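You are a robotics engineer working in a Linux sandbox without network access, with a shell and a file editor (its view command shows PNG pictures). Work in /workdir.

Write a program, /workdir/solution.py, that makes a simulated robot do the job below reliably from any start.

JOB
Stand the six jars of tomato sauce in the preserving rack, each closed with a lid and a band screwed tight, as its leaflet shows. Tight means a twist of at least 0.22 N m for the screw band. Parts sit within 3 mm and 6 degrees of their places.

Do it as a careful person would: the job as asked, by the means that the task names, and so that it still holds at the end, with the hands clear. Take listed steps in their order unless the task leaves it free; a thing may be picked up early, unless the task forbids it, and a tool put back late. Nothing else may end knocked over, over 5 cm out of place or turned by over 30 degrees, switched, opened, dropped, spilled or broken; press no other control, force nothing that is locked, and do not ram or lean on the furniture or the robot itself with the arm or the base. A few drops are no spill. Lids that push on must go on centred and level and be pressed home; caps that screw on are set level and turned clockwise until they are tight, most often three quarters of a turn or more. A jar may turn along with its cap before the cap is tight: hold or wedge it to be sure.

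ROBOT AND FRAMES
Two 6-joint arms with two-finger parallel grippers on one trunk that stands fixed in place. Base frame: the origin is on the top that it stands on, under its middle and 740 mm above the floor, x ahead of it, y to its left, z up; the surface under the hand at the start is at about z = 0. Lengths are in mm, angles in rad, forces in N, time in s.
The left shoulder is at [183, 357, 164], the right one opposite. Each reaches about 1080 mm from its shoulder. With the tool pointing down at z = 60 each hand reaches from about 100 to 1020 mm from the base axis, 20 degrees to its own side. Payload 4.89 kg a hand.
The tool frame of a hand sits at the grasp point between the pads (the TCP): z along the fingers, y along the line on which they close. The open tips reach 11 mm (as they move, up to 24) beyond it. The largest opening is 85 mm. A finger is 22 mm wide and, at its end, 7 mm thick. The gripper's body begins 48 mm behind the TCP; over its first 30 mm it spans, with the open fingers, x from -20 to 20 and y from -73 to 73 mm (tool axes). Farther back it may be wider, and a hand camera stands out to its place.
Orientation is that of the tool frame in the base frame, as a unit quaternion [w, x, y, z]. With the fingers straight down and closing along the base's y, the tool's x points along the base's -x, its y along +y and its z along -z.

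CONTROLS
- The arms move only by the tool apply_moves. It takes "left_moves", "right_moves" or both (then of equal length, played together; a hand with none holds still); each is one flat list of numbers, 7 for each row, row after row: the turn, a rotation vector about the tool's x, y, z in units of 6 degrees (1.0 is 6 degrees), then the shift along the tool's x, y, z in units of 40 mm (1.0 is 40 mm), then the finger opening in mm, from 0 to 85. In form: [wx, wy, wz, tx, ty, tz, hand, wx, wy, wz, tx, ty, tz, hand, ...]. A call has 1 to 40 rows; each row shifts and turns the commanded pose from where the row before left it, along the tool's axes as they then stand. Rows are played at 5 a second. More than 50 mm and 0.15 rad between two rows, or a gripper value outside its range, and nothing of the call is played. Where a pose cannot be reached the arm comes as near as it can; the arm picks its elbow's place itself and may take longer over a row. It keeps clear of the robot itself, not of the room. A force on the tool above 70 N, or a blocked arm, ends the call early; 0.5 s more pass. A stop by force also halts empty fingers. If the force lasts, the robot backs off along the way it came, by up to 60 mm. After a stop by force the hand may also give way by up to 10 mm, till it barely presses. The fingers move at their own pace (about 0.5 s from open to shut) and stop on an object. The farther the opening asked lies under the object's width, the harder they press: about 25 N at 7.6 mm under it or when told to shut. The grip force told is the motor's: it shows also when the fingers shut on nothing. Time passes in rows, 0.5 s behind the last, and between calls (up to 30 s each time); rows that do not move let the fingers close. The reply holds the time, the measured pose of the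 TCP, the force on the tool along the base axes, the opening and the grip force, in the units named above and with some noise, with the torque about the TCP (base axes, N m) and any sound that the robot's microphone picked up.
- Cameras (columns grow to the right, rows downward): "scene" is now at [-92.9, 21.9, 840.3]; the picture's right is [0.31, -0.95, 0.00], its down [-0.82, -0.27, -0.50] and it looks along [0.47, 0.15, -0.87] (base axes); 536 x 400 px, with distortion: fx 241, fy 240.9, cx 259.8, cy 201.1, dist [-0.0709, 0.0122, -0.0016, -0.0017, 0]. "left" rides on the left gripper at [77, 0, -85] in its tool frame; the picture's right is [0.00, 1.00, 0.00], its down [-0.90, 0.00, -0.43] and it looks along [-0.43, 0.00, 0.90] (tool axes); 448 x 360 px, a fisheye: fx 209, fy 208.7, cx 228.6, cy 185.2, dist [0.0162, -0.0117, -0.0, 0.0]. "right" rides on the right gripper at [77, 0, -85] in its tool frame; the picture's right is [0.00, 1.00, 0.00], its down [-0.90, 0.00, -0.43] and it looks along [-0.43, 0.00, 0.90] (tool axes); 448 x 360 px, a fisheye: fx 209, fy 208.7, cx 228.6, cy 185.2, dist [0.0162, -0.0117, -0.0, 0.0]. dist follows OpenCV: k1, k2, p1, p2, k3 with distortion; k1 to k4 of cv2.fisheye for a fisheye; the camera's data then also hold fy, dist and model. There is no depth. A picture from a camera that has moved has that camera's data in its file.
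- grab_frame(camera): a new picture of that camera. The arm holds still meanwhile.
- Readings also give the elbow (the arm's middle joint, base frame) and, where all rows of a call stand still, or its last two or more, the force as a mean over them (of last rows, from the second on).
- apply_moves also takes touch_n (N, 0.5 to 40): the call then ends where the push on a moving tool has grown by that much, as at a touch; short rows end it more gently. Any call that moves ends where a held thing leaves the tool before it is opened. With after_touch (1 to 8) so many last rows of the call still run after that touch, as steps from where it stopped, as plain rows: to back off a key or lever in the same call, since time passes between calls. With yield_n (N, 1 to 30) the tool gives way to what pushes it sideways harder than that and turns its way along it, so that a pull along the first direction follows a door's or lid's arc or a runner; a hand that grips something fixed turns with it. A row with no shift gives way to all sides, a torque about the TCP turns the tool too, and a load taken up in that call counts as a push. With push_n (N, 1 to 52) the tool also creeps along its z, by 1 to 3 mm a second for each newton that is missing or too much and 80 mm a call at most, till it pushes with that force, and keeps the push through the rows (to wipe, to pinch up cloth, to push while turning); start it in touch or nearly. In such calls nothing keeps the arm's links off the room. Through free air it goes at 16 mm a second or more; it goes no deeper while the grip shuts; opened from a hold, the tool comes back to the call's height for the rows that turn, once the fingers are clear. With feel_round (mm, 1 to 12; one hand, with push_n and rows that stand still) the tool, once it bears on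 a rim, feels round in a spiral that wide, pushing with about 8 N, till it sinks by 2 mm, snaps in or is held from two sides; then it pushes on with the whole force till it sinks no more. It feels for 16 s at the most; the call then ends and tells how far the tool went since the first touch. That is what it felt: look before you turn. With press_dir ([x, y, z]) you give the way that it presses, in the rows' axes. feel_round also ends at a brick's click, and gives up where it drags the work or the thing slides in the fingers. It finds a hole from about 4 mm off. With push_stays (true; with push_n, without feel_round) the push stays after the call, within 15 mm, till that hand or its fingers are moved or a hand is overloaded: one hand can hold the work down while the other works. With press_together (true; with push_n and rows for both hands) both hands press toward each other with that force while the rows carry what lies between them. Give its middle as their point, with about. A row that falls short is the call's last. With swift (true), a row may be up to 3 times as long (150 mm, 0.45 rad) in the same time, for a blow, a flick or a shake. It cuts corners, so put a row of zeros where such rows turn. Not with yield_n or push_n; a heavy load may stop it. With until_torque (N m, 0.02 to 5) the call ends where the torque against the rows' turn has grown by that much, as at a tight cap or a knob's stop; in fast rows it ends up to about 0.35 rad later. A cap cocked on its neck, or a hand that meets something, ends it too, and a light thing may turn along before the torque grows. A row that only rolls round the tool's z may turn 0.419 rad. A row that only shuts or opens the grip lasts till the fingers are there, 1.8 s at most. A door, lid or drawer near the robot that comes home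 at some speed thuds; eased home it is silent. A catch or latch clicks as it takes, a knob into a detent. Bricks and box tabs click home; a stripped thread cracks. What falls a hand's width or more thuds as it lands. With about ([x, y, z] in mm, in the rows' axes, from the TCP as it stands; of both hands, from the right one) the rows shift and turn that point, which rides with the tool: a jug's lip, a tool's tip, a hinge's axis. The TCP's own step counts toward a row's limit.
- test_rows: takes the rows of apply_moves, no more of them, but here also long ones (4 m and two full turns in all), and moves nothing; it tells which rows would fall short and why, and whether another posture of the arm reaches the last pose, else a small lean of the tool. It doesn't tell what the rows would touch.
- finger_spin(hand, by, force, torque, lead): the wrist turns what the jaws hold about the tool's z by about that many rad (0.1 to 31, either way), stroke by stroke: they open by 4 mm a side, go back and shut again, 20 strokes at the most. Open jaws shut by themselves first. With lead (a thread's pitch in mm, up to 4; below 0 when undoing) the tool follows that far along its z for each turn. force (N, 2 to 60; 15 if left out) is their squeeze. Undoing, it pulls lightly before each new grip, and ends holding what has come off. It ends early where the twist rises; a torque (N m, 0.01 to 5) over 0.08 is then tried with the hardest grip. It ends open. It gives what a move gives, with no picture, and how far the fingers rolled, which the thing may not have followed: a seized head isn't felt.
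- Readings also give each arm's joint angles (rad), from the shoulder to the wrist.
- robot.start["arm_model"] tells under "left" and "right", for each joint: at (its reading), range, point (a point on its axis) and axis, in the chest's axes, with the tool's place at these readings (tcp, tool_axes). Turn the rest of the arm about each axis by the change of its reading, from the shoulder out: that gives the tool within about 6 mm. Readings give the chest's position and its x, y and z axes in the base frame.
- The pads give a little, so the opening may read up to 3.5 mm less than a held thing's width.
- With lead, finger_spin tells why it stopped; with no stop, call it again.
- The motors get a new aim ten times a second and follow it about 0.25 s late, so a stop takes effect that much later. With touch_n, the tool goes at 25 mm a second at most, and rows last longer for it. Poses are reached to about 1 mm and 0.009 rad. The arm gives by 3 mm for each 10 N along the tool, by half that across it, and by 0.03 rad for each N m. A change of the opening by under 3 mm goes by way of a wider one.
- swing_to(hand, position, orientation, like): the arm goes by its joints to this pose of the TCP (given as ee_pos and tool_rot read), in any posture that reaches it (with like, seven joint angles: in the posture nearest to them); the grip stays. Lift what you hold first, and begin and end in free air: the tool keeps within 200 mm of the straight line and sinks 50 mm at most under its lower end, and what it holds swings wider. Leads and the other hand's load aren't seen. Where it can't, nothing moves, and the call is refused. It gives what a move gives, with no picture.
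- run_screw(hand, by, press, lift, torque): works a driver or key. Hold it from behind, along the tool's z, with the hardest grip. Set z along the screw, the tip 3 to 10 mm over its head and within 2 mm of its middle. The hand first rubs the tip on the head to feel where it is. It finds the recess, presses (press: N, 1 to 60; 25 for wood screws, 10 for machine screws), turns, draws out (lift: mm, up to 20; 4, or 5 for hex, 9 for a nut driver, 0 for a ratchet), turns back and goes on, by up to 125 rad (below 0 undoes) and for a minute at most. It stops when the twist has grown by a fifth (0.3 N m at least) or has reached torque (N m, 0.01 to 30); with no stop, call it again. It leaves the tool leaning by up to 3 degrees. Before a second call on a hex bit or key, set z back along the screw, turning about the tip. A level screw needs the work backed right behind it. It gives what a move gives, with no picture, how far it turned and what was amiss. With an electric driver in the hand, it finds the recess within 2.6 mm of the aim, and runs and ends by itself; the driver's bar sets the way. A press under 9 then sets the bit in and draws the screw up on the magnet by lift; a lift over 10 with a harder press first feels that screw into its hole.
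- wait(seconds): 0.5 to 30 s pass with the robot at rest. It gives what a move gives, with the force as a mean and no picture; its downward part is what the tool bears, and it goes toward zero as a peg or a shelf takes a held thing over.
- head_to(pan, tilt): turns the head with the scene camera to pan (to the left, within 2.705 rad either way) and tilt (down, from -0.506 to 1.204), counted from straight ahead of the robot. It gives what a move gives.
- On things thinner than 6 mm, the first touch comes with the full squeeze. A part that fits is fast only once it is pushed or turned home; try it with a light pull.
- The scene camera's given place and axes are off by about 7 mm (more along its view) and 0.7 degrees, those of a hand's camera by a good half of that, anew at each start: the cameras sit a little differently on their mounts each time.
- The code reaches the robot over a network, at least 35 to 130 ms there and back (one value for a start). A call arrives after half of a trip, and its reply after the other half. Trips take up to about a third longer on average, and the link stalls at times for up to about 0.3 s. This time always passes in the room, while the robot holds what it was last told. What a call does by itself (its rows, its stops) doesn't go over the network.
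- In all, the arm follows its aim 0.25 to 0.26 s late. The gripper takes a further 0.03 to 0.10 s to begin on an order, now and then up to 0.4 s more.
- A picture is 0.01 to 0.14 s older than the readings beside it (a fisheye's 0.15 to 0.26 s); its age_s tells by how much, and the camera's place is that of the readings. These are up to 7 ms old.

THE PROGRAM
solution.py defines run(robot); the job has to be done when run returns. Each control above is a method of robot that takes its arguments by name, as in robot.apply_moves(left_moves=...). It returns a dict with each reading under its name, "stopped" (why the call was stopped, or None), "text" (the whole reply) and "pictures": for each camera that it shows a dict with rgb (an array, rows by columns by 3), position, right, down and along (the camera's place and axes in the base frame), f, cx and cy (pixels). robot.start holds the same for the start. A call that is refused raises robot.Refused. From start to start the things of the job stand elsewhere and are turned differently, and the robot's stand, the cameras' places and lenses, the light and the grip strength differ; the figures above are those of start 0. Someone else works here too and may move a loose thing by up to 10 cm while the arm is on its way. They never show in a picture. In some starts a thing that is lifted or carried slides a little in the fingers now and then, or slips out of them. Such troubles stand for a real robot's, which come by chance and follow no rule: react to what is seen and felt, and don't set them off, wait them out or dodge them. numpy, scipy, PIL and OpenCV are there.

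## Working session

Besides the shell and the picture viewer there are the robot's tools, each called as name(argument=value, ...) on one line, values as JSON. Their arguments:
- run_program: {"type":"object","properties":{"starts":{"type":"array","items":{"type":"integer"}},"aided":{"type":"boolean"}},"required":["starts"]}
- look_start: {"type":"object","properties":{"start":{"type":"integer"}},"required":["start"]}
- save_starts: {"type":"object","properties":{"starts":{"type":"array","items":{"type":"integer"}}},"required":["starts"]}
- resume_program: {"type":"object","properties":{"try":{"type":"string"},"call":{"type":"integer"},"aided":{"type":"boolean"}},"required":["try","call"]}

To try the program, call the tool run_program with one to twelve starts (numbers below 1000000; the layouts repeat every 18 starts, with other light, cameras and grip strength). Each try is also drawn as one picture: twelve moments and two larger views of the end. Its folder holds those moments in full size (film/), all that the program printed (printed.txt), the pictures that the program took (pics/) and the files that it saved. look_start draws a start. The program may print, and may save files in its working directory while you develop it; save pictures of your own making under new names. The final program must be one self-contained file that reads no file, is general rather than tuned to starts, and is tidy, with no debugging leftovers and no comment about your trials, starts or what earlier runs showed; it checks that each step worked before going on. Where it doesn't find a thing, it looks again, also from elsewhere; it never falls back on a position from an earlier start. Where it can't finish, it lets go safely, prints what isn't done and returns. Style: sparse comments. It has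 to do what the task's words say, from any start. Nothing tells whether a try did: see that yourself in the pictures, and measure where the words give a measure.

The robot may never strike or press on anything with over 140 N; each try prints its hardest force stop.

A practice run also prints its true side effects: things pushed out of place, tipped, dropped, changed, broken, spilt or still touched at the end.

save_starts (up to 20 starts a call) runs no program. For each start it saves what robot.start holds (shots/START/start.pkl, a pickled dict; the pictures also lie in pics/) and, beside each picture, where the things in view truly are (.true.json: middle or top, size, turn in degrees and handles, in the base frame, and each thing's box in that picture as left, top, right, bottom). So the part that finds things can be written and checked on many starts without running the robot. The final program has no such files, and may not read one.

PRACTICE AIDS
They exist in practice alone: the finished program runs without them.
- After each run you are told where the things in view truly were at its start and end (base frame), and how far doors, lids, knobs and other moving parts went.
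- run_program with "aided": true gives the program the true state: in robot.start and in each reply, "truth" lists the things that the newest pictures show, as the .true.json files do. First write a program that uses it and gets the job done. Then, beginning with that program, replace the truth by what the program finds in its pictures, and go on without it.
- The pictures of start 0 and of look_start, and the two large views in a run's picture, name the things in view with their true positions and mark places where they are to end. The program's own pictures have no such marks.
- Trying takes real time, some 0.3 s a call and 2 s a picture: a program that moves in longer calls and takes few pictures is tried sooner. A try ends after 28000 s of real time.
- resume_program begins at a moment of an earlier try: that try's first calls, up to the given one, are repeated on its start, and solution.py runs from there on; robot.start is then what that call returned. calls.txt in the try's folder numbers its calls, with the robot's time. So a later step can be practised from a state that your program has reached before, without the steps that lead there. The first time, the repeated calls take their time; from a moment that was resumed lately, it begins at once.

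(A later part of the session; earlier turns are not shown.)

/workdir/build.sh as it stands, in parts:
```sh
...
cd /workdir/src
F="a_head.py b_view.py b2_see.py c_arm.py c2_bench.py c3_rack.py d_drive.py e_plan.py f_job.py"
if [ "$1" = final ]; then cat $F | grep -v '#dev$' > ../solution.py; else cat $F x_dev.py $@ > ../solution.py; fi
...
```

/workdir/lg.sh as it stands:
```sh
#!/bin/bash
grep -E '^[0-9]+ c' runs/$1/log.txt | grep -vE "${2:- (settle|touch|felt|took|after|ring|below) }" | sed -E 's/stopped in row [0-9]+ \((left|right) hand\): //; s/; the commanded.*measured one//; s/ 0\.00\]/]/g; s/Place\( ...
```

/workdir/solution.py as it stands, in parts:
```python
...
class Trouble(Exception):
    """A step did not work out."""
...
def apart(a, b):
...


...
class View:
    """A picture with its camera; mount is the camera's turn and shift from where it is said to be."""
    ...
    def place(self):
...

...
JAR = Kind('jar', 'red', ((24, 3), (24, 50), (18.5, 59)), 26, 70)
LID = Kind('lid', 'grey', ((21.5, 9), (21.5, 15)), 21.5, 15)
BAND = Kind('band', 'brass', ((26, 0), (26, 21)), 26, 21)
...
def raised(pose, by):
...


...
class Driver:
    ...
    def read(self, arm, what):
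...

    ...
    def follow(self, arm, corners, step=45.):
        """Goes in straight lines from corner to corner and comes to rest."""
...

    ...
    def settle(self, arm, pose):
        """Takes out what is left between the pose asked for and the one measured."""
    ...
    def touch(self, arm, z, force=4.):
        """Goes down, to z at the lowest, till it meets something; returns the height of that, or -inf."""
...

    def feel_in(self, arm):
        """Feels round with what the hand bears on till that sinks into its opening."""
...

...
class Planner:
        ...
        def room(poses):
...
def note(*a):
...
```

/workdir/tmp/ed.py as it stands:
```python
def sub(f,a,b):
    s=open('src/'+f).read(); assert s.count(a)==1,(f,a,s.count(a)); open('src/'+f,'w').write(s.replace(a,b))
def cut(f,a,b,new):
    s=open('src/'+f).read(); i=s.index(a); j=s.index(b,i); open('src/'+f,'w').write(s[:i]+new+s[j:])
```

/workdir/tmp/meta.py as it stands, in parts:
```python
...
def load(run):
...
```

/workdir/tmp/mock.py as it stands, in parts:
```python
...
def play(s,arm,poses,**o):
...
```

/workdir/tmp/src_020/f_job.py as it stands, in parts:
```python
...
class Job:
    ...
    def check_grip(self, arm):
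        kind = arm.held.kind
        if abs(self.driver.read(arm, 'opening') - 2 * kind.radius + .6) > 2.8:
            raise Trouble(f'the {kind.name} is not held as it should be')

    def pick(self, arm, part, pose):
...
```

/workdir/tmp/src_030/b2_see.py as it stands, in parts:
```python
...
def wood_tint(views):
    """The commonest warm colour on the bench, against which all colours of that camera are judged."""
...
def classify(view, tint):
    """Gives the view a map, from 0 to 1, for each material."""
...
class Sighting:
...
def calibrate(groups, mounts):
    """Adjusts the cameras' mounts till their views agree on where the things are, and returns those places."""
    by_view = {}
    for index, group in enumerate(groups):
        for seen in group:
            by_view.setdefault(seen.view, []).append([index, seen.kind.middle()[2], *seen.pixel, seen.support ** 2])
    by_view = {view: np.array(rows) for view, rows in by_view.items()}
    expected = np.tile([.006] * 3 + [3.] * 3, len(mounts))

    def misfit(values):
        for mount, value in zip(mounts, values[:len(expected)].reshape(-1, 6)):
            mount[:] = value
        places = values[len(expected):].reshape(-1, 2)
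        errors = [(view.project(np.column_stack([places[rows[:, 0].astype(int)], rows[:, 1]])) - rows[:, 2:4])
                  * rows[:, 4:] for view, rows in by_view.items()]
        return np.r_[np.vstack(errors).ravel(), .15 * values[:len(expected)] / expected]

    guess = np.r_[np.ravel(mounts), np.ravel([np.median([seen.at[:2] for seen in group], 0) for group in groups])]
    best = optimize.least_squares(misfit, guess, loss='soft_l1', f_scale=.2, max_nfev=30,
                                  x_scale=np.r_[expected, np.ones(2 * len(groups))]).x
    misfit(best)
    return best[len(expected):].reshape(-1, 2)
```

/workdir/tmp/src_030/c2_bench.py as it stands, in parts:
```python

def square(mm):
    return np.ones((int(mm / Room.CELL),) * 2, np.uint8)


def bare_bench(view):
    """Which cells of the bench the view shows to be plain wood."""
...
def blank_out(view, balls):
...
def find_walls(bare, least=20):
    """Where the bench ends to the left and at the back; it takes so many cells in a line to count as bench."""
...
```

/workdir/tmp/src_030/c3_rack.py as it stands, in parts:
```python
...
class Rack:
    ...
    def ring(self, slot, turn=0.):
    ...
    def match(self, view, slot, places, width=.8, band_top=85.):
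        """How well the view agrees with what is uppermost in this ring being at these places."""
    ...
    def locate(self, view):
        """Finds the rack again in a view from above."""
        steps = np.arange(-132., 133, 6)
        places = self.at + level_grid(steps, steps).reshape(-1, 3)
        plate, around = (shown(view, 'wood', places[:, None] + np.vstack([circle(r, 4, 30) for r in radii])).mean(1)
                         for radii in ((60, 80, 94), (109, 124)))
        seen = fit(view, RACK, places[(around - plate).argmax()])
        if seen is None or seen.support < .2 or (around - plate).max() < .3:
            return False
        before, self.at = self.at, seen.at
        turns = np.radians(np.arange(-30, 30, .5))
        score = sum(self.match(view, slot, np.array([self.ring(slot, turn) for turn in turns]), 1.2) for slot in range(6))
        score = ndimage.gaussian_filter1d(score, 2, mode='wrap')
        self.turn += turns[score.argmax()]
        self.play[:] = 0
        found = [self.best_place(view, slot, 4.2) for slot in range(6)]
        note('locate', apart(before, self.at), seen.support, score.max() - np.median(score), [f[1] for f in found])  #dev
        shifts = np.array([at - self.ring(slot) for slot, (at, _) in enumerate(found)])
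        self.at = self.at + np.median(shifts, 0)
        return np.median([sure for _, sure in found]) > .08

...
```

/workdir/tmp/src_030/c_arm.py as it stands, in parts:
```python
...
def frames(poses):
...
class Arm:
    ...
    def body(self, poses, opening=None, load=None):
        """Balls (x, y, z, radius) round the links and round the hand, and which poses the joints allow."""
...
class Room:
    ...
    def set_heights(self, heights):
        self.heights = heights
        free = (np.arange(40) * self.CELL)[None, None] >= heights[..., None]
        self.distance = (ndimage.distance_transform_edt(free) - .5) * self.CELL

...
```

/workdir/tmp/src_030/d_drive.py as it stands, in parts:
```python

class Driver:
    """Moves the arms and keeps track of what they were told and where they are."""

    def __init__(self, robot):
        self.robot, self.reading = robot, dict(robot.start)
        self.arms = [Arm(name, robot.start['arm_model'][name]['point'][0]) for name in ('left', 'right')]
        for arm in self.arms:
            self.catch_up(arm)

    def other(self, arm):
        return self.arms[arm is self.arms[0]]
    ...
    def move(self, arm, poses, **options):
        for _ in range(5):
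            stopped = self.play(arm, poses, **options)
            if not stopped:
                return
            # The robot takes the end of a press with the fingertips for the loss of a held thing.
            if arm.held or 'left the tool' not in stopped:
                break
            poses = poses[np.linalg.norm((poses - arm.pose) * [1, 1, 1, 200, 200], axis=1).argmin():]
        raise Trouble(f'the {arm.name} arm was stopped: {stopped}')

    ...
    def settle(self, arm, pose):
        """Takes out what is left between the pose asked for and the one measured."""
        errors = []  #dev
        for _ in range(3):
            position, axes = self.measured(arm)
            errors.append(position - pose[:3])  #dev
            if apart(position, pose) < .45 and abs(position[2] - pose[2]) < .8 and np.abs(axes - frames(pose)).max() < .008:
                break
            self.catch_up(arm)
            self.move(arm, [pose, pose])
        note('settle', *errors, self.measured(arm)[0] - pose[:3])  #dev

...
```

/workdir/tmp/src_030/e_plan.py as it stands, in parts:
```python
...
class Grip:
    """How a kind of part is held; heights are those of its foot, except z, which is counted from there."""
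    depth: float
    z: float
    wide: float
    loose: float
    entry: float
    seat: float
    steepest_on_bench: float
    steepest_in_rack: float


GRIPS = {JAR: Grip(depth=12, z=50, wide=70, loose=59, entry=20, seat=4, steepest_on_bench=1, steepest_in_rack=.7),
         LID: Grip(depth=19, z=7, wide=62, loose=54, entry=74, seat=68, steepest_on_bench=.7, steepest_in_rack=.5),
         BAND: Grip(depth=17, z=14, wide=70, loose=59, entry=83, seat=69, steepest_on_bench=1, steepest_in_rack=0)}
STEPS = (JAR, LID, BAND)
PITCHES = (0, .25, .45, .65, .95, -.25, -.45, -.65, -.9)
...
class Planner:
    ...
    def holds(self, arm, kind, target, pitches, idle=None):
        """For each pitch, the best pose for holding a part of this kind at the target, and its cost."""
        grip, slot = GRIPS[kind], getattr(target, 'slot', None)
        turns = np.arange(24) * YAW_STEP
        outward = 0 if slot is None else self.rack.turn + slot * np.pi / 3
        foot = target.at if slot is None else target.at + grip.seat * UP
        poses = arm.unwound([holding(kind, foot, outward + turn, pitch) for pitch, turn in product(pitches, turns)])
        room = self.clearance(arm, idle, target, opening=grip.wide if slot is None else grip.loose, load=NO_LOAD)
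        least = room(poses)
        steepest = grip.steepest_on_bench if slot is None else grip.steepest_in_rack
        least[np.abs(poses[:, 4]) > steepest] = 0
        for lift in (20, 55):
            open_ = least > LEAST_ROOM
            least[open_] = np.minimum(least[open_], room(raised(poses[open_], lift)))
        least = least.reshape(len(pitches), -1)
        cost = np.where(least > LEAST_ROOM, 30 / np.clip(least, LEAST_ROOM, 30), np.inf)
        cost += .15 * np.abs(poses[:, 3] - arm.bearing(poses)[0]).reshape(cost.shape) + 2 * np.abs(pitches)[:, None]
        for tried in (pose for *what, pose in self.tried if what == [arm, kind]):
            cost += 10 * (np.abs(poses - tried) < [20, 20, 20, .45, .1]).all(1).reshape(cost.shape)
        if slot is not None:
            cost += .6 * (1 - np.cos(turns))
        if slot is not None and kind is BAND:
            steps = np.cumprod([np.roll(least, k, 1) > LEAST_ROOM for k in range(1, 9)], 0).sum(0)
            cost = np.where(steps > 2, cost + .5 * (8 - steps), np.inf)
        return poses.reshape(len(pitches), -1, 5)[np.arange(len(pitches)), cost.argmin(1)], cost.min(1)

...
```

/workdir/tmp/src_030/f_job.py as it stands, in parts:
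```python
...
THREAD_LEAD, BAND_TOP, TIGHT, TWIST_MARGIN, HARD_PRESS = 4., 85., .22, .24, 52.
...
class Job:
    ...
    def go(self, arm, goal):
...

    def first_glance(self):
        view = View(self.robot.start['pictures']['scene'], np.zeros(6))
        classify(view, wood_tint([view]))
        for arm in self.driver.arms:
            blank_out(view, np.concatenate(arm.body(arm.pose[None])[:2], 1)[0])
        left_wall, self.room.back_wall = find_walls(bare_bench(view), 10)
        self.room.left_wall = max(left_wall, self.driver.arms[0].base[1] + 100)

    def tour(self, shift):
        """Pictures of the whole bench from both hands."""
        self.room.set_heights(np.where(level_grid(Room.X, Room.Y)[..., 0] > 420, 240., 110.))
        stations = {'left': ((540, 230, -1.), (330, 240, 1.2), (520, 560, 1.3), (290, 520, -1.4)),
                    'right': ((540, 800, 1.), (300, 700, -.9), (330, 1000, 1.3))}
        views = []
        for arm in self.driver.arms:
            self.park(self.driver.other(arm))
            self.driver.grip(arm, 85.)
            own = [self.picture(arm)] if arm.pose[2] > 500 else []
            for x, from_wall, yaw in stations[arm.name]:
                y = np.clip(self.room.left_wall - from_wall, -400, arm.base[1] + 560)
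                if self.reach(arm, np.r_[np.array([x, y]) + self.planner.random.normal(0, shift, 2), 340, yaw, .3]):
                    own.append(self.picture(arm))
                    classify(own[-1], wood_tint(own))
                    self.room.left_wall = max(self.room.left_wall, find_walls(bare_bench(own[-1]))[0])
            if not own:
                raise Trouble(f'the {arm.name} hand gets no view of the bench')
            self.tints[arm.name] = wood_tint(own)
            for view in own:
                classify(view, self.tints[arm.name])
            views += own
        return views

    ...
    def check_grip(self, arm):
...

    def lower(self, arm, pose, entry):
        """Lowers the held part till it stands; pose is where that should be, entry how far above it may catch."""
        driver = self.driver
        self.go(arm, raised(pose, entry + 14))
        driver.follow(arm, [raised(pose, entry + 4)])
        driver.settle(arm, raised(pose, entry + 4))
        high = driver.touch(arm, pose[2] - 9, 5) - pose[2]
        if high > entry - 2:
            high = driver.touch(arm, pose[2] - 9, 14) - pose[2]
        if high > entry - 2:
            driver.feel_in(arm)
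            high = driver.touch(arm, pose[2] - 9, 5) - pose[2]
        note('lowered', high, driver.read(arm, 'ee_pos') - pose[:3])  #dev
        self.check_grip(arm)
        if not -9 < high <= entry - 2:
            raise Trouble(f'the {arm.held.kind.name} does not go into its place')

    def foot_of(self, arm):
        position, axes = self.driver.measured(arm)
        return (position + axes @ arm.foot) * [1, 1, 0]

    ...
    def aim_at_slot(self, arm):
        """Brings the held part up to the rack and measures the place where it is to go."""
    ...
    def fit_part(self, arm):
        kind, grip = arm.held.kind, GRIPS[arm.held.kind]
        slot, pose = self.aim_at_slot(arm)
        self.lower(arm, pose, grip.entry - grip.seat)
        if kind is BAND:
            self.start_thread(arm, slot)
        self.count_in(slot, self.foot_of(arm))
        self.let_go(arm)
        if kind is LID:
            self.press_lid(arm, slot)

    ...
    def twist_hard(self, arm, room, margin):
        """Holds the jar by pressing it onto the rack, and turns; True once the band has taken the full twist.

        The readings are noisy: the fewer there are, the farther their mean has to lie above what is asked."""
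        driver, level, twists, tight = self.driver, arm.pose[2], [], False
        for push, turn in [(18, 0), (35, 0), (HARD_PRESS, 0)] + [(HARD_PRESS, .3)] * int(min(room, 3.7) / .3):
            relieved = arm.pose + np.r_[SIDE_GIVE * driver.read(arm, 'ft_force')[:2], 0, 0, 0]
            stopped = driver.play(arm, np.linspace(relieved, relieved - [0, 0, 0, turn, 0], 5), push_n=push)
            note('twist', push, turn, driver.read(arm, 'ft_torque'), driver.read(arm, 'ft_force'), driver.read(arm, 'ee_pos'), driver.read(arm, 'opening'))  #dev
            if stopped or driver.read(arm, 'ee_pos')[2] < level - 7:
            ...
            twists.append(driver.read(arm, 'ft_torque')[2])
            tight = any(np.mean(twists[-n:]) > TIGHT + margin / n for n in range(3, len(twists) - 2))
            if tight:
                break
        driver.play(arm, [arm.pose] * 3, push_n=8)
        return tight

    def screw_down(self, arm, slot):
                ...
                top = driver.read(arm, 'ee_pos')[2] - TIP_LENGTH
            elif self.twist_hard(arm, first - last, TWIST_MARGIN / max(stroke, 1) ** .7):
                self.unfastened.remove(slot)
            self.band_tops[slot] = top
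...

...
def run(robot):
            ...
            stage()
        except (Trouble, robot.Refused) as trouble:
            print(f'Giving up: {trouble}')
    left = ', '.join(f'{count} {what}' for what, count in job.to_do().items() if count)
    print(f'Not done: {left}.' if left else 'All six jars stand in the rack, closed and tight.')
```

```bash
cd /workdir && python3 tmp/st2.py | tail -32; ./lg.sh 030_start63 ' (settle|measure|pick|last|locate) ' | sed -n 1,45p
```

```text
022_start21 5
022_start27 20 j2:5.7 b13:4.9 b14:3.7 b15:4.8 b18:4.9
022_start30 6
022_start33 20 l7:2.5 b13:4.8 b16:4.1 b18:5.0 b20:2.2
024_start37 18 b14:4.5 b18:4.9
024_start39 20 b14:4.0 b15:4.6 b18:-4.7 b20:5.1
024_start40 20 j5:3.6 b14:5.0 b16:5.0 b18:4.8
024_start41 19
024_start42 20 b14:4.8 b20:5.2
024_start48 20 b14:3.2 b16:4.6 b18:4.6 b20:4.7
025_start37 0
026_start37 0
027_start55 21 b21:3.4
027_start56 22 l7:DROP(4s,38.9N) l13:4.5 b15:5.0 b16:4.8 b17:4.7
027_start59 20 b14:4.7 b15:4.9 b18:4.4
027_start61 21 l8:DROP(9s,29.2N) l13:5.0 b15:4.8 b16:4.9 b17:4.8 b18:2.1 b19:5.1
027_start62 22 j6:2.8 l11:DROP(7s,35.8N) l14:DROP(8s,36N) b17:4.5 b19:4.9 b20:1.9 b22:5.0
027_start64 19 b16:4.4 b19:5.0
027_start65 20 j4:3.7 b15:5.1 b17:5.2 b18:5.0 b20:4.7
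027_start67 19 b16:4.5 b17:4.8 b19:4.5
028_start67 0
029_start67 0
030_start57 20 l10:2.2 l11:1.8 b14:-4.8 b15:2.1 b18:3.2 b20:4.5
030_start58 20 l7:2.1 l8:1.9 l9:2.4 l10:2.0 l11:2.7 b15:4.6 b16:4.2 b20:2.8
030_start60 20 l7:1.7 l8:1.6 b16:4.7 b20:5.0
030_start63 20 j1:13.8 j2:13.7 l7:1.8 l8:2.0 l10:2.4 l11:1.8 l12:2.1 b13:4.3 b18:5.1 b20:-4.4
030_start66 20 j4:13.0 j5:13.5 j5:DROP(15s,41.2N) l8:2.8 l9:1.6 l11:1.6 l13:3.1 b15:4.4 b16:4.5
030_start68 20 l9:2.4 l10:3.3 l11:2.2 b20:4.6
030_start69 20 l8:1.6 l9:1.7 l10:2.1 l11:1.9 b13:3.9 b15:4.8 b16:4.7 b18:4.4
030_start70 19 l7:2.1 l8:3.8 l9:2.4 l10:1.6 l11:2.0 b13:4.9 b14:4.9 b15:4.0 b16:3.3 b17:4.6 b19:4.9
030_start71 21 j1:13.0 j2:13.1 l8:1.9 l9:2.6 l11:2.2 l13:2.4 b14:4.6 b15:4.8 b16:2.2 b19:4.3 b21:4.3
030_start72 18 l7:1.8 l8:1.9 l9:1.8 l11:2.7 b13:4.8 b14:5.4 b15:4.7 b16:4.8 b17:5.2
41 c34 p7 survey 8 640.0 790.0 [335.38 35.54] 25 (6 6 6) [0.00 -0.00 0.00 2.24 -4.42 -6.22] [0.00 0.00 -0.00 -0.81 3.39 0.88]
41 c34 p7 transfer right 0 2.87 [312.46 236.43 62.00 1.05] [341.35, 103.77 slot=1)
60 c49 p9 took 51.4 30.4 [-0.70 -1.30 1.10] [0.45 -0.00 62.30]
64 c54 p10 seat 1 [341.35 103.77 66.00 1.22] [364.61 167.67 96.00 1.22] ([0.50 0.90] [0.88 0.44])
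72 c61 p10 touch T [341.50 106.10 80.10] [0.40 -0.60 -1.30]
72 c61 p10 lowered 13.8 [-0.51 1.00 13.80]
75 c63 p10 transfer right 0 3.5 [453.75 190.20 62.00 -0.52] [397.96,  65.38 slot=0)
88 c76 p12 took 51.2 30.7 [-0.20 -0.40 1.30] [0.13 -0.00 63.00]
92 c81 p13 seat 0 [397.96 65.38 66.00 -0.09] [453.59 104.49 96.00 -0.09] ([-0.20 0.00] [0.68 0.44])
100 c88 p13 touch T [397.60 66.40 80.70] [-1.10 0.80 -1.10]
100 c88 p13 lowered 13.7 [-0.30 1.03 13.70]
103 c90 p13 transfer right 0 4.1 [425.88 285.01 62.00 1.05] [279.57,  75.73 slot=2)
117 c105 p15 took 51.9 30.5 [1.00 -0.30 2.70] [-0.24 -0.00 62.59]
124 c110 p16 seat 2 [279.57 75.73 66.00 3.05] [231.58 123.90 96.00 3.05] ([-0.70 -0.20] [-0.02 0.24])
132 c117 p16 touch T [280.10 76.10 66.50] [-0.60 -0.20 -1.20]
132 c117 p16 lowered -0.0941 [0.99 0.60 -0.09]
135 c119 p16 transfer left 0 6.28 [371.18 474.42 62.00 0.52] [329.01, -32.   slot=4)
155 c135 p18 took 51.3 30.3 [-0.80 0.50 1.80] [-0.20 -0.00 62.30]
164 c140 p19 seat 4 [329.01 -32.00 66.00 -1.40] [340.82 -98.97 96.00 -1.40] ([2.50 -1.10] [2.48 -0.86])
171 c147 p19 touch T [332.00 -32.70 80.60] [0.60 0.80 -1.30]
173 c148 p19 touch T [331.10 -32.30 66.50] [-2.90 1.40 0.40]
173 c148 p19 lowered 0.2 [-0.38 0.61 0.20]
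176 c150 p19 transfer left 0 7.46 [589.85 370.43 62.00 -2.09] [393.59,  -4.15 slot=5)
191 c165 p21 took 51.5 30.6 [-0.50 0.40 0.50] [-0.40 0.00 61.90]
199 c170 p22 seat 5 [393.59 -4.15 66.00 -0.61] [449.30 -43.16 96.00 -0.61] ([-1.10 1.20] [1.38 0.34])
206 c176 p22 touch T [391.10 -3.20 65.60] [-0.10 0.30 -1.20]
206 c176 p22 lowered -0.297 [-1.07 -0.47 -0.30]
209 c178 p22 transfer left 0 9.8 [130.40 257.67 60.81 -1.31 0.45] [274.3 ,   7.39 slot=3)
223 c193 p24 took 51.6 30.9 [-0.60 -0.60 1.70] [-21.82 0.00 55.89]
230 c198 p25 seat 3 [269.57 5.18 64.81 -2.71 0.45] [240.95 -56.50 94.81 -2.71 0.45] ([-0.50 -1.40] [0.88 -1.06])
239 c205 p25 touch T [269.40 3.80 63.80] [0.00 -0.70 -0.20]
239 c205 p25 lowered -0.0164 [-0.18 -0.22 -0.02]
242 c207 p25 transfer left 0 3.99 [314.82 -154.46 26.00 -0.52] [391.99,  -4.35 slot=5)
258 c222 p27 took 43 31.5 [-0.10 0.40 1.30] [0.18 0.00 26.10]
263 c227 p28 seat 5 [391.99 -4.35 94.00 -0.61] [447.70 -43.36 114.00 -0.61] ([-0.52 1.74] [0.47 0.38])
270 c234 p28 touch T [391.80 -3.70 95.90] [-0.80 0.00 0.20]
270 c234 p28 lowered 1.8 [0.18 -0.98 1.80]
276 c238 p28 touch T [392.70 -3.80 107.30] [-0.30 0.00 0.70]
276 c238 p28 lid pressed 0.8
277 c239 p28 transfer left 0 4.32 [169.72 3.47 26.00 -2.36] [274.7 ,   8.09 slot=3)
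292 c254 p30 took 42.9 30.7 [-0.40 0.30 2.00] [-0.37 -0.00 26.00]
297 c259 p31 seat 3 [274.70 8.09 94.00 -2.71] [213.07 -20.65 114.00 -2.71] ([-1.61 -3.00] [0.09 -0.91])
303 c265 p31 touch T [273.20 5.30 96.00] [0.20 -0.30]
303 c265 p31 lowered 2 [-0.23 0.06 2.00]
309 c269 p31 touch T [271.20 5.40 107.10] [0.30 0.20 1.00]
```

```bash
cd /workdir && ./lg.sh 030_start66 ' (settle|measure|pick|last|locate) ' | sed -n 17,50p; echo; ./lg.sh 030_start71 ' (settle|measure|pick|last|locate) ' | sed -n 1,16p; echo; ./lg.sh 030_start57 ' (settle|measure|pick|last|locate|twist) ' | grep -B6 -A10 'lowered -4'
```

```text
129 c111 p16 transfer left 0 5.98 [414.80 402.24 62.00 0.26] [300.57, -31.32 slot=4)
148 c128 p18 took 51.5 42 [-1.60 0.30 1.60] [0.33 -0.00 62.40]
156 c133 p19 seat 4 [300.57 -31.32 66.00 -1.47] [307.08 -99.01 96.00 -1.47] ([1.10 -0.20] [1.38 0.13])
163 c139 p19 touch T [302.10 -31.90 79.40] [0.90 0.10 -2.40]
163 c139 p19 lowered 13 [0.40 -0.05 13.00]
166 c141 p19 transfer left 0 8.11 [299.10 498.03 62.00 0.26] [365.83,  -7.53 slot=5)
181 c156 p21 took 51.6 41.2 [-1.30 -0.30 0.40] [-0.78 -0.00 62.10]
188 c161 p22 seat 5 [365.83 -7.53 66.00 -0.69] [418.30 -50.79 96.00 -0.69] ([-1.60 0.70] [-0.01 0.28])
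195 c167 p22 touch T [362.90 -6.80 80.60] [0.70 -0.10 -1.30]
196 c168 p22 touch T [362.70 -8.10 79.60] [0.80 -0.30 -0.20]
196 c168 p22 lowered 13.5 [-0.93 -1.76 13.50]
196 c168 p22 TROUBLE the jar has slipped in the fingers
202 c172 p22 touch T [450.00 -49.80 75.50] [1.10 -0.20 -0.60]
246 c209 p30 survey 8 640.0 790.0 [310.85 34.39] 20 (2 6 6) [0.00 0.00 -0.01 -3.68 -2.14 5.12] [-0.00 0.01 0.00 2.88 -2.19 1.73]
246 c209 p30 transfer right 0 5.96 [449.03 -50.15 62.00 0.52] [363.32,  -9.64 slot=5)
262 c224 p32 took 51.7 42 [-0.10 -1.10 1.20] [0.07 -0.00 62.60]
268 c229 p33 seat 5 [363.32 -9.64 66.00 -0.70] [415.42 -53.35 96.00 -0.70] ([-0.20 -0.30] [0.65 0.09])
273 c233 p33 touch T [363.90 -9.40 66.60] [0.50 -0.30 -0.20]
273 c233 p33 lowered -3.76e-05 [0.72 0.59 -0.00]
276 c235 p33 transfer left 0 11.1 [85.05 264.21 59.55 -1.57 0.65] [246.28,  10.66 slot=3)
293 c249 p35 took 51.2 41.7 [0.20 -0.70 -0.20] [-30.16 -0.00 51.80]
303 c254 p36 seat 3 [239.46 8.18 63.55 -2.79 0.65] [237.98 -59.81 93.55 -2.79 0.65] ([-0.70 0.50] [-0.05 0.59])
309 c258 p36 touch T [238.10 9.00 63.60] [-0.30 -0.40 0.90]
309 c258 p36 lowered 0.109 [-0.58 0.35 0.11]
312 c260 p36 transfer left 0 3.88 [298.72 -117.45 26.00 -2.09] [298.06, -32.87 slot=4)
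325 c274 p38 took 42.8 42 [-0.50 0.20 0.20] [-0.09 0.00 25.80]
330 c279 p39 seat 4 [298.06 -32.87 94.00 -1.75] [286.25 -99.84 114.00 -1.75] ([1.80 0.00] [0.86 -0.87])
334 c283 p39 touch T [299.70 -32.50 96.60] [-0.90 0.20 1.20]
334 c283 p39 lowered 2.8 [-0.17 0.29 2.80]
340 c287 p39 touch T [300.40 -33.90 107.20] [-0.40 -0.80 1.50]
340 c287 p39 lid pressed 0.7
342 c288 p39 transfer left 0 4.52 [528.88 -172.59 26.00 -0.79] [364.22,  -9.44 slot=5)
356 c303 p41 took 42.6 41.7 [0.80 -0.60 1.10] [-0.40 -0.00 26.40]
361 c308 p42 seat 5 [364.22 -9.44 94.00 -0.70] [416.32 -53.15 114.00 -0.70] ([-0.05 0.55] [0.17 0.11])

40 c34 p7 survey 8 690.0 740.0 [298.29 92.43] 25 (6 6 6) [0.00 -0.00 -0.01 -1.67 -0.46 0.47] [0.00 -0.00 0.01 2.19 -0.70 11.28]
40 c34 p7 transfer right 0 2.83 [296.14 272.59 62.00 0.79] [304.26, 160.67 slot=1)
59 c48 p9 took 51.7 26 [-0.10 -0.10 0.50] [0.14 -0.00 62.00]
64 c53 p10 seat 1 [304.26 160.67 66.00 1.22] [327.52 224.57 96.00 1.22] ([-0.50 0.00] [0.79 0.43])
71 c60 p10 touch T [305.10 160.90 79.00] [-0.30 -0.10 -2.20]
71 c60 p10 lowered 13 [1.29 0.10 13.00]
74 c62 p10 transfer right 0 3.37 [395.75 259.09 62.00 1.05] [353.9 ,  53.14 slot=5)
86 c75 p12 took 51 25.7 [-1.40 -0.60 2.00] [-0.79 -0.00 62.60]
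92 c80 p13 seat 5 [353.90 53.14 66.00 -0.35] [417.80 29.88 96.00 -0.35] ([0.50 -0.40] [1.29 0.03])
99 c86 p13 touch T [352.80 51.80 79.70] [-0.20 0.30 -2.00]
99 c86 p13 lowered 13.1 [-0.86 -1.21 13.10]
101 c88 p13 transfer right 0 3.96 [388.28 346.86 62.00 1.05] [242.18, 131.32 slot=2)
114 c101 p15 took 51.7 25.5 [0.40 -1.20 0.80] [0.29 0.00 62.50]
120 c106 p16 seat 2 [242.18 131.32 66.00 3.05] [194.18 179.49 121.00 3.05] ([-1.60 -0.20] [-0.31 -0.17])
127 c111 p16 touch T [239.90 131.60 66.90] [0.50 -0.50 -1.50]
127 c111 p16 lowered 0.4 [-0.38 0.46 0.40]

486 c402 p45 lid pressed 0.595
487 c403 p45 transfer right 0 4.7 [308.92 221.93 31.00 1.05] [315.88,  56.24 slot=1)
502 c417 p47 took 50.4 22.8 [-0.30 0.30 0.10] [-0.01 0.00 31.50]
506 c422 p48 seat 1 [315.88 56.24 100.00 0.34] [350.28 114.90 128.00 0.34] ([-0.51 2.52] [-0.63 1.76])
514 c429 p48 touch T [315.40 58.90 113.20] [-0.10 0.70 -1.40]
516 c430 p48 touch None [316.70 58.80 95.70] [0.50 -3.20 9.40]
516 c430 p48 lowered -4.8 [1.34 0.05 -4.80]
519 c431 p48 started [316.40 58.60 94.30 -2.06 -0.01] 83.8 [-1.20 -3.80 3.80] [-0.12 0.01 0.03]
528 c437 p49 band seen 1 ([0.50 0.30] [0.88 -0.34])
534 c442 p49 touch T [316.90 57.20 112.20] [-0.60 1.80 0.70]
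534 c442 p49 band top 88.7 5.8 [0.02 -1.46]
539 c443 p49 ran 6.21 [317.50 58.10 108.70] [1.50 -1.10 6.50] [-0.03 -0.06 -0.04]
546 c448 p50 band seen 1 ([-0.90 -0.20] [-0.02 -0.54])
550 c451 p50 touch T [316.20 58.40 108.90] [-0.20 0.60 0.90]
550 c451 p50 band top 85.4 5.8 [0.22 -0.06]
567 c461 p50 STOPPED the held thing left the tool
568 c462 p50 transfer right 0 5.6 [558.27 -304.36 31.00 0.00] [354.58, -51.8  slot=5)
```

```bash
cd /workdir && cat > tmp/q1.py <<'E'
import pickle,sys,numpy as np
for run,ps in (('030_start63',(10,13,16,19)),('030_start66',(16,19,22,33)),('030_start71',(10,13,16))):
    M=pickle.load(open(f'runs/{run}/meta.pkl','rb'))
    for p in ps:
        m=M[p]; c=m['cam']; tcp=np.array(m['reading'][c+'_ee_pos'])
        js=[t for t in m['truth'] if 'sauce' in t['name']]
        j=min(js,key=lambda t:np.linalg.norm(np.array(t['centre'])-tcp))
        print(run,p,np.round(np.array(j['centre'])-tcp,1),m['reading'][c+'_opening'],j.get('size'))
E
python3 tmp/q1.py; grep -n "" runs/030_start66/calls.txt | sed -n 163,175p | cut -c1-200
```

```text
030_start63 10 [  0.   -1.3 -27.6] 51.4 [52.0, 52.0, 70.0]
030_start63 13 [  1.5  -0.7 -28. ] 51.2 [52.0, 52.0, 70.0]
030_start63 16 [  0.4   0.5 -27.7] 51.9 [52.0, 52.0, 70.0]
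030_start63 19 [ -0.2  -0.3 -26.7] 51.3 [52.0, 52.0, 70.0]
030_start66 16 [  0.8   0.  -26.2] 52.1 [52.0, 52.0, 70.0]
030_start66 19 [ -0.2   0.4 -26.9] 51.5 [52.0, 52.0, 70.0]
030_start66 22 [  1.   -0.6 -32.4] 51.1 [52.0, 52.0, 70.0]
030_start66 33 [  0.3   0.4 -28. ] 51.7 [52.0, 52.0, 70.0]
030_start71 10 [ -0.1  -0.2 -27.2] 51.7 [52.0, 52.0, 70.0]
030_start71 13 [  0.9  -0.6 -28. ] 51.0 [52.0, 52.0, 70.0]
030_start71 16 [  0.1  -0.2 -27. ] 51.7 [52.0, 52.0, 70.0]
163:163 190.5 s apply_moves
164:164 191.7 s apply_moves
165:165 192.6 s apply_moves
166:166 193.6 s apply_moves
167:167 194.9 s apply_moves
168:168 196.3 s apply_moves
169:169 197.4 s apply_moves
170:170 197.8 s test_rows
171:171 199.5 s apply_moves
172:172 201.7 s apply_moves
173:173 203.0 s apply_moves
174:174 204.6 s apply_moves
175:175 205.9 s apply_moves
```

```bash
cd /workdir && cat > tmp/e31.py <<'E'
import sys; sys.path.insert(0,'tmp')
from ed import *
sub('e_plan.py','''    """How a kind of part is held; heights are those of its foot, except z, which is counted from there."""
    depth: float
    z: float
    wide: float
    loose: float
    entry: float
    seat: float
    steepest_on_bench: float
    steepest_in_rack: float


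GRIPS = {JAR: Grip(depth=12, z=50, wide=70, loose=59, entry=20, seat=4, steepest_on_bench=1, steepest_in_rack=.7),
         LID: Grip(depth=19, z=7, wide=62, loose=54, entry=74, seat=68, steepest_on_bench=.7, steepest_in_rack=.5),
         BAND: Grip(depth=17, z=14, wide=70, loose=59, entry=83, seat=69, steepest_on_bench=1, steepest_in_rack=0)}
''','''    """How a kind of part is held and put in its place."""
    depth: float  # from the TCP along the fingers to where they pinch it
    z: float  # of the pinch above its foot
    wide: float  # opening before the grasp
    loose: float  # opening that lets it go
    entry: float  # height at which its foot may catch
    seat: float  # height of its foot in its place
    slack: float  # how far above that it counts as in
    bench_pitch: float
    rack_pitch: float


GRIPS = {JAR: Grip(depth=12, z=50, wide=70, loose=59, entry=20, seat=4, slack=9, bench_pitch=1, rack_pitch=.7),
         LID: Grip(depth=19, z=7, wide=62, loose=54, entry=74, seat=68, slack=4, bench_pitch=.7, rack_pitch=.5),
         BAND: Grip(depth=17, z=14, wide=70, loose=59, entry=83, seat=69, slack=10, bench_pitch=1, rack_pitch=0)}
''')
sub('e_plan.py','grip.steepest_on_bench if slot is None else grip.steepest_in_rack','grip.bench_pitch if slot is None else grip.rack_pitch')
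cut('f_job.py','    def lower(self, arm, pose, entry):','    def foot_of','''    def lower(self, arm, pose):
        """Lowers the held part till it stands in its place; pose is where that should be."""
        driver, grip = self.driver, GRIPS[arm.held.kind]
        near = raised(pose, grip.entry - grip.seat + 4)
        self.go(arm, raised(near, 10))
        driver.follow(arm, [near])
        driver.settle(arm, near)
        high = driver.touch(arm, pose[2] - 9, 5) - pose[2]
        if high > grip.slack:
            high = driver.touch(arm, pose[2] - 9, 14) - pose[2]
        if high > grip.slack:
            driver.feel_in(arm)
            high = driver.touch(arm, pose[2] - 9, 5) - pose[2]
        note('lowered', high, driver.read(arm, 'ee_pos') - pose[:3])  #dev
        self.check_grip(arm)
        if not -9 < high <= grip.slack:
            raise Trouble(f'the {arm.held.kind.name} does not go into its place')

''')
sub('f_job.py','''        kind, grip = arm.held.kind, GRIPS[arm.held.kind]
        slot, pose = self.aim_at_slot(arm)
        self.lower(arm, pose, grip.entry - grip.seat)
''','''        kind = arm.held.kind
        slot, pose = self.aim_at_slot(arm)
        self.lower(arm, pose)
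''')
E
python3 tmp/e31.py && ./build.sh final && awk 'length>120{print FILENAME": "FNR": "length}' solution.py; python3 -m pyflakes solution.py 2>&1 | head; grep -n "note(\|errors\|truth\|DEV" solution.py; wc solution.py; python3 - <<'E'
import ast,re
src=open('/workdir/solution.py').read()
t=ast.parse(src)
names=set()
for n in ast.walk(t):
    if isinstance(n,(ast.FunctionDef,ast.ClassDef)): names.add(n.name)
for n in t.body:
    if isinstance(n,ast.Assign):
        for x in ast.walk(n.targets[0]):
            if isinstance(x,ast.Name): names.add(x.id)
for n in sorted(names):
    if len(re.findall(r'\b'+n+r'\b',src))<2: print('unused',n)
for f in ast.walk(t):
    if isinstance(f,ast.FunctionDef):
        loads={x.id for x in ast.walk(f) if isinstance(x,ast.Name) and isinstance(x.ctx,ast.Load)}
        stores={x.id for x in ast.walk(f) if isinstance(x,ast.Name) and isinstance(x.ctx,ast.Store)}|{a.arg for a in f.args.args}
        u=stores-loads-{'_','self'}
        if u: print(f.name,u)
attrs={}
for x in ast.walk(t):
    if isinstance(x,ast.Attribute): attrs.setdefault(x.attr,set()).add(type(x.ctx).__name__)
print([a for a,c in attrs.items() if c=={'Store'}])
E
```

```text
solution.py: 581: 122
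solution.py: 682: 124
python3.13: No module named pyflakes
287:        errors = [(view.project(np.column_stack([places[rows[:, 0].astype(int)], rows[:, 1]])) - rows[:, 2:4])
289:        return np.r_[np.vstack(errors).ravel(), .15 * values[:len(expected)] / expected]
 1366  7752 65532 solution.py
unused run
locate {'before'}
['heights']
```

```bash
cd /workdir && cat > tmp/e32.py <<'E'
import sys; sys.path.insert(0,'tmp')
from ed import *
sub('c_arm.py','        self.heights = heights\n','')
sub('c3_rack.py','        before, self.at = self.at, seen.at\n','        before = self.at  #dev\n        self.at = seen.at\n')
sub('c3_rack.py','''        score = sum(self.match(view, slot, np.array([self.ring(slot, turn) for turn in turns]), 1.2) for slot in range(6))
''','''        score = sum(self.match(view, slot, np.array([self.ring(slot, turn) for turn in turns]), 1.2)
                    for slot in range(6))
''')
sub('b2_see.py',"where the things are, and returns those places.","where the things are.")
sub('b2_see.py',"    misfit(best)\n    return best[len(expected):].reshape(-1, 2)\n","    misfit(best)\n")
sub('d_drive.py','''            if apart(position, pose) < .45 and abs(position[2] - pose[2]) < .8 and np.abs(axes - frames(pose)).max() < .008:
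''','''            placed = apart(position, pose) < .45 and abs(position[2] - pose[2]) < .8
            if placed and np.abs(axes - frames(pose)).max() < .008:
''')
sub('d_drive.py',"            # The robot takes the end of a press with the fingertips for the loss of a held thing.\n","            # An empty hand has nothing to lose, so it goes on from where it was stopped.\n")
sub('d_drive.py','\n\nclass Driver:','\n\n# ---------------------------------------------------------------- moving\n\nclass Driver:')
sub('c2_bench.py','\n\ndef square(mm):','\n\n# ---------------------------------------------------------------- bench and rack\n\ndef square(mm):')
cut('f_job.py','    def first_glance(self):','    def tour(','''    def first_glance(self):
        """Takes the ends of the bench from the head's camera, turning the head if it has to."""
        shot = self.robot.start['pictures']['scene']
        for pan in (0, .5, -.5, None):
            view = View(shot, np.zeros(6))
            classify(view, wood_tint([view]))
            for arm in self.driver.arms:
                blank_out(view, np.concatenate(arm.body(arm.pose[None])[:2], 1)[0])
            bare = bare_bench(view)
            if pan is None or bare[Room.X > 150].sum() > 600:
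                break
            self.robot.head_to(pan=pan, tilt=1.)
            shot = self.robot.grab_frame(camera='scene')['pictures']['scene']
        left_wall, self.room.back_wall = find_walls(bare, 10)
        self.room.left_wall = max(left_wall, self.driver.arms[0].base[1] + 100)

''')
E
python3 tmp/e32.py && ./build.sh && ls shots | wc -l && python3 - <<'E'
import sys,glob,pickle,numpy as np
sys.path.insert(0,'/workdir')
import os; os.chdir('/workdir/tmp')
import solution as S
class R: pass
out=[]
for f in sorted(glob.glob('/workdir/shots/*/start.pkl')):
    r=R(); r.start=pickle.load(open(f,'rb'))
    j=S.Job(r)
    view=S.View(r.start['pictures']['scene'],np.zeros(6)); S.classify(view,S.wood_tint([view]))
    for arm in j.driver.arms: S.blank_out(view,np.concatenate(arm.body(arm.pose[None])[:2],1)[0])
    b=S.bare_bench(view); out.append((f.split('/')[-2],int(b[S.Room.X>150].sum()),*map(float,S.find_walls(b,10))))
print(out)
E
```

```text
18
[('0', 4040, 820.0, 780.0), ('1', 3819, 700.0, 780.0), ('10', 4028, 480.0, 800.0), ('11', 3959, 420.0, 800.0), ('12', 4239, 530.0, 790.0), ('13', 4267, 840.0, 800.0), ('14', 3612, 590.0, 740.0), ('15', 4919, 660.0, 810.0), ('16', 5030, 550.0, 830.0), ('17', 3576, 510.0, 720.0), ('2', 3470, 380.0, 800.0), ('3', 3296, 530.0, 760.0), ('4', 3348, 550.0, 730.0), ('5', 3351, 1030.0, 780.0), ('6', 3420, 380.0, 780.0), ('7', 4901, 730.0, 800.0), ('8', 4414, 740.0, 800.0), ('9', 4723, 660.0, 800.0)]
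```

```bash
cd /workdir && cat > tmp/e33.py <<'E'
import sys; sys.path.insert(0,'tmp')
from ed import *
cut('f_job.py','    def first_glance(self):','    def tour(','''    def bench_from_head(self, reply):
        view = View(reply['pictures']['scene'], np.zeros(6))
        classify(view, wood_tint([view]))
        for arm in self.driver.arms:
            blank_out(view, np.concatenate(arm.body(arm.pose[None])[:2], 1)[0])
        return bare_bench(view)

    def first_glance(self):
        """Takes the ends of the bench from the head's camera, turning the head if it has to."""
        bare = self.bench_from_head(self.robot.start)
        for pan in (0, .5, -.5):
            if bare.sum() < 1000:
                self.robot.head_to(pan=pan, tilt=1.)
                bare = self.bench_from_head(self.robot.grab_frame(camera='scene'))
        left_wall, self.room.back_wall = find_walls(bare, 10)
        self.room.left_wall = max(left_wall, self.driver.arms[0].base[1] + 100)

''')
sub('f_job.py','''and turns; True once the band has taken the full twist.''','''and turns; returns the twist once that is enough.''')
sub('f_job.py','''        driver, level, twists, tight = self.driver, arm.pose[2], [], False
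''','''        driver, level, twists, enough = self.driver, arm.pose[2], [], []
''')
sub('f_job.py','''            tight = any(np.mean(twists[-n:]) > TIGHT + margin / n for n in range(3, len(twists) - 2))
            if tight:
                break
        driver.play(arm, [arm.pose] * 3, push_n=8)
        return tight
''','''            means = {n: np.mean(twists[-n:]) for n in range(3, len(twists) - 2)}
            enough = [mean for n, mean in means.items() if mean > TIGHT + margin / n]
            if enough:
                break
        driver.play(arm, [arm.pose] * 3, push_n=8)
        return min(enough, default=None)
''')
sub('f_job.py','''            elif self.twist_hard(arm, first - last, TWIST_MARGIN / max(stroke, 1) ** .7):
''','''            elif twist := self.twist_hard(arm, first - last, TWIST_MARGIN / max(stroke, 1) ** .7):
                print(f'The band in ring {slot + 1} is tight at {twist:.2f} N m.')
''')
sub('f_job.py','''        except (Trouble, robot.Refused) as trouble:
            print(f'Giving up: {trouble}')''','''        except Exception as trouble:
            print(f'Giving up: {trouble}')''')
sub('f_job.py','''            print(f'Giving up: {trouble}')
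''','''            print(f'Giving up: {trouble}')
            note(traceback.format_exc())  #dev
''')
E
python3 tmp/e33.py && ./build.sh && timeout 550 python3 tmp/mock.py 0,7 2>&1 | tail -8; ./build.sh final; awk 'length>120{print FILENAME": "FNR": "length}' solution.py; grep -n "note(\|truth\|DEV\|traceback" solution.py; rm -rf tmp/src_031; cp -r src tmp/src_031
```

```text
The band in ring 1 is tight at 1.00 N m.
The band in ring 6 is tight at 1.00 N m.
The band in ring 3 is tight at 1.00 N m.
The band in ring 4 is tight at 1.00 N m.
The band in ring 2 is tight at 1.00 N m.
The band in ring 5 is tight at 1.00 N m.
All six jars stand in the rack, closed and tight.
7 565s cpu 23 [7877. 1722.  807.   93.] R L L L L L-0.25 L L L L L L-0.25 L L L L L L-0.65* NR R
```

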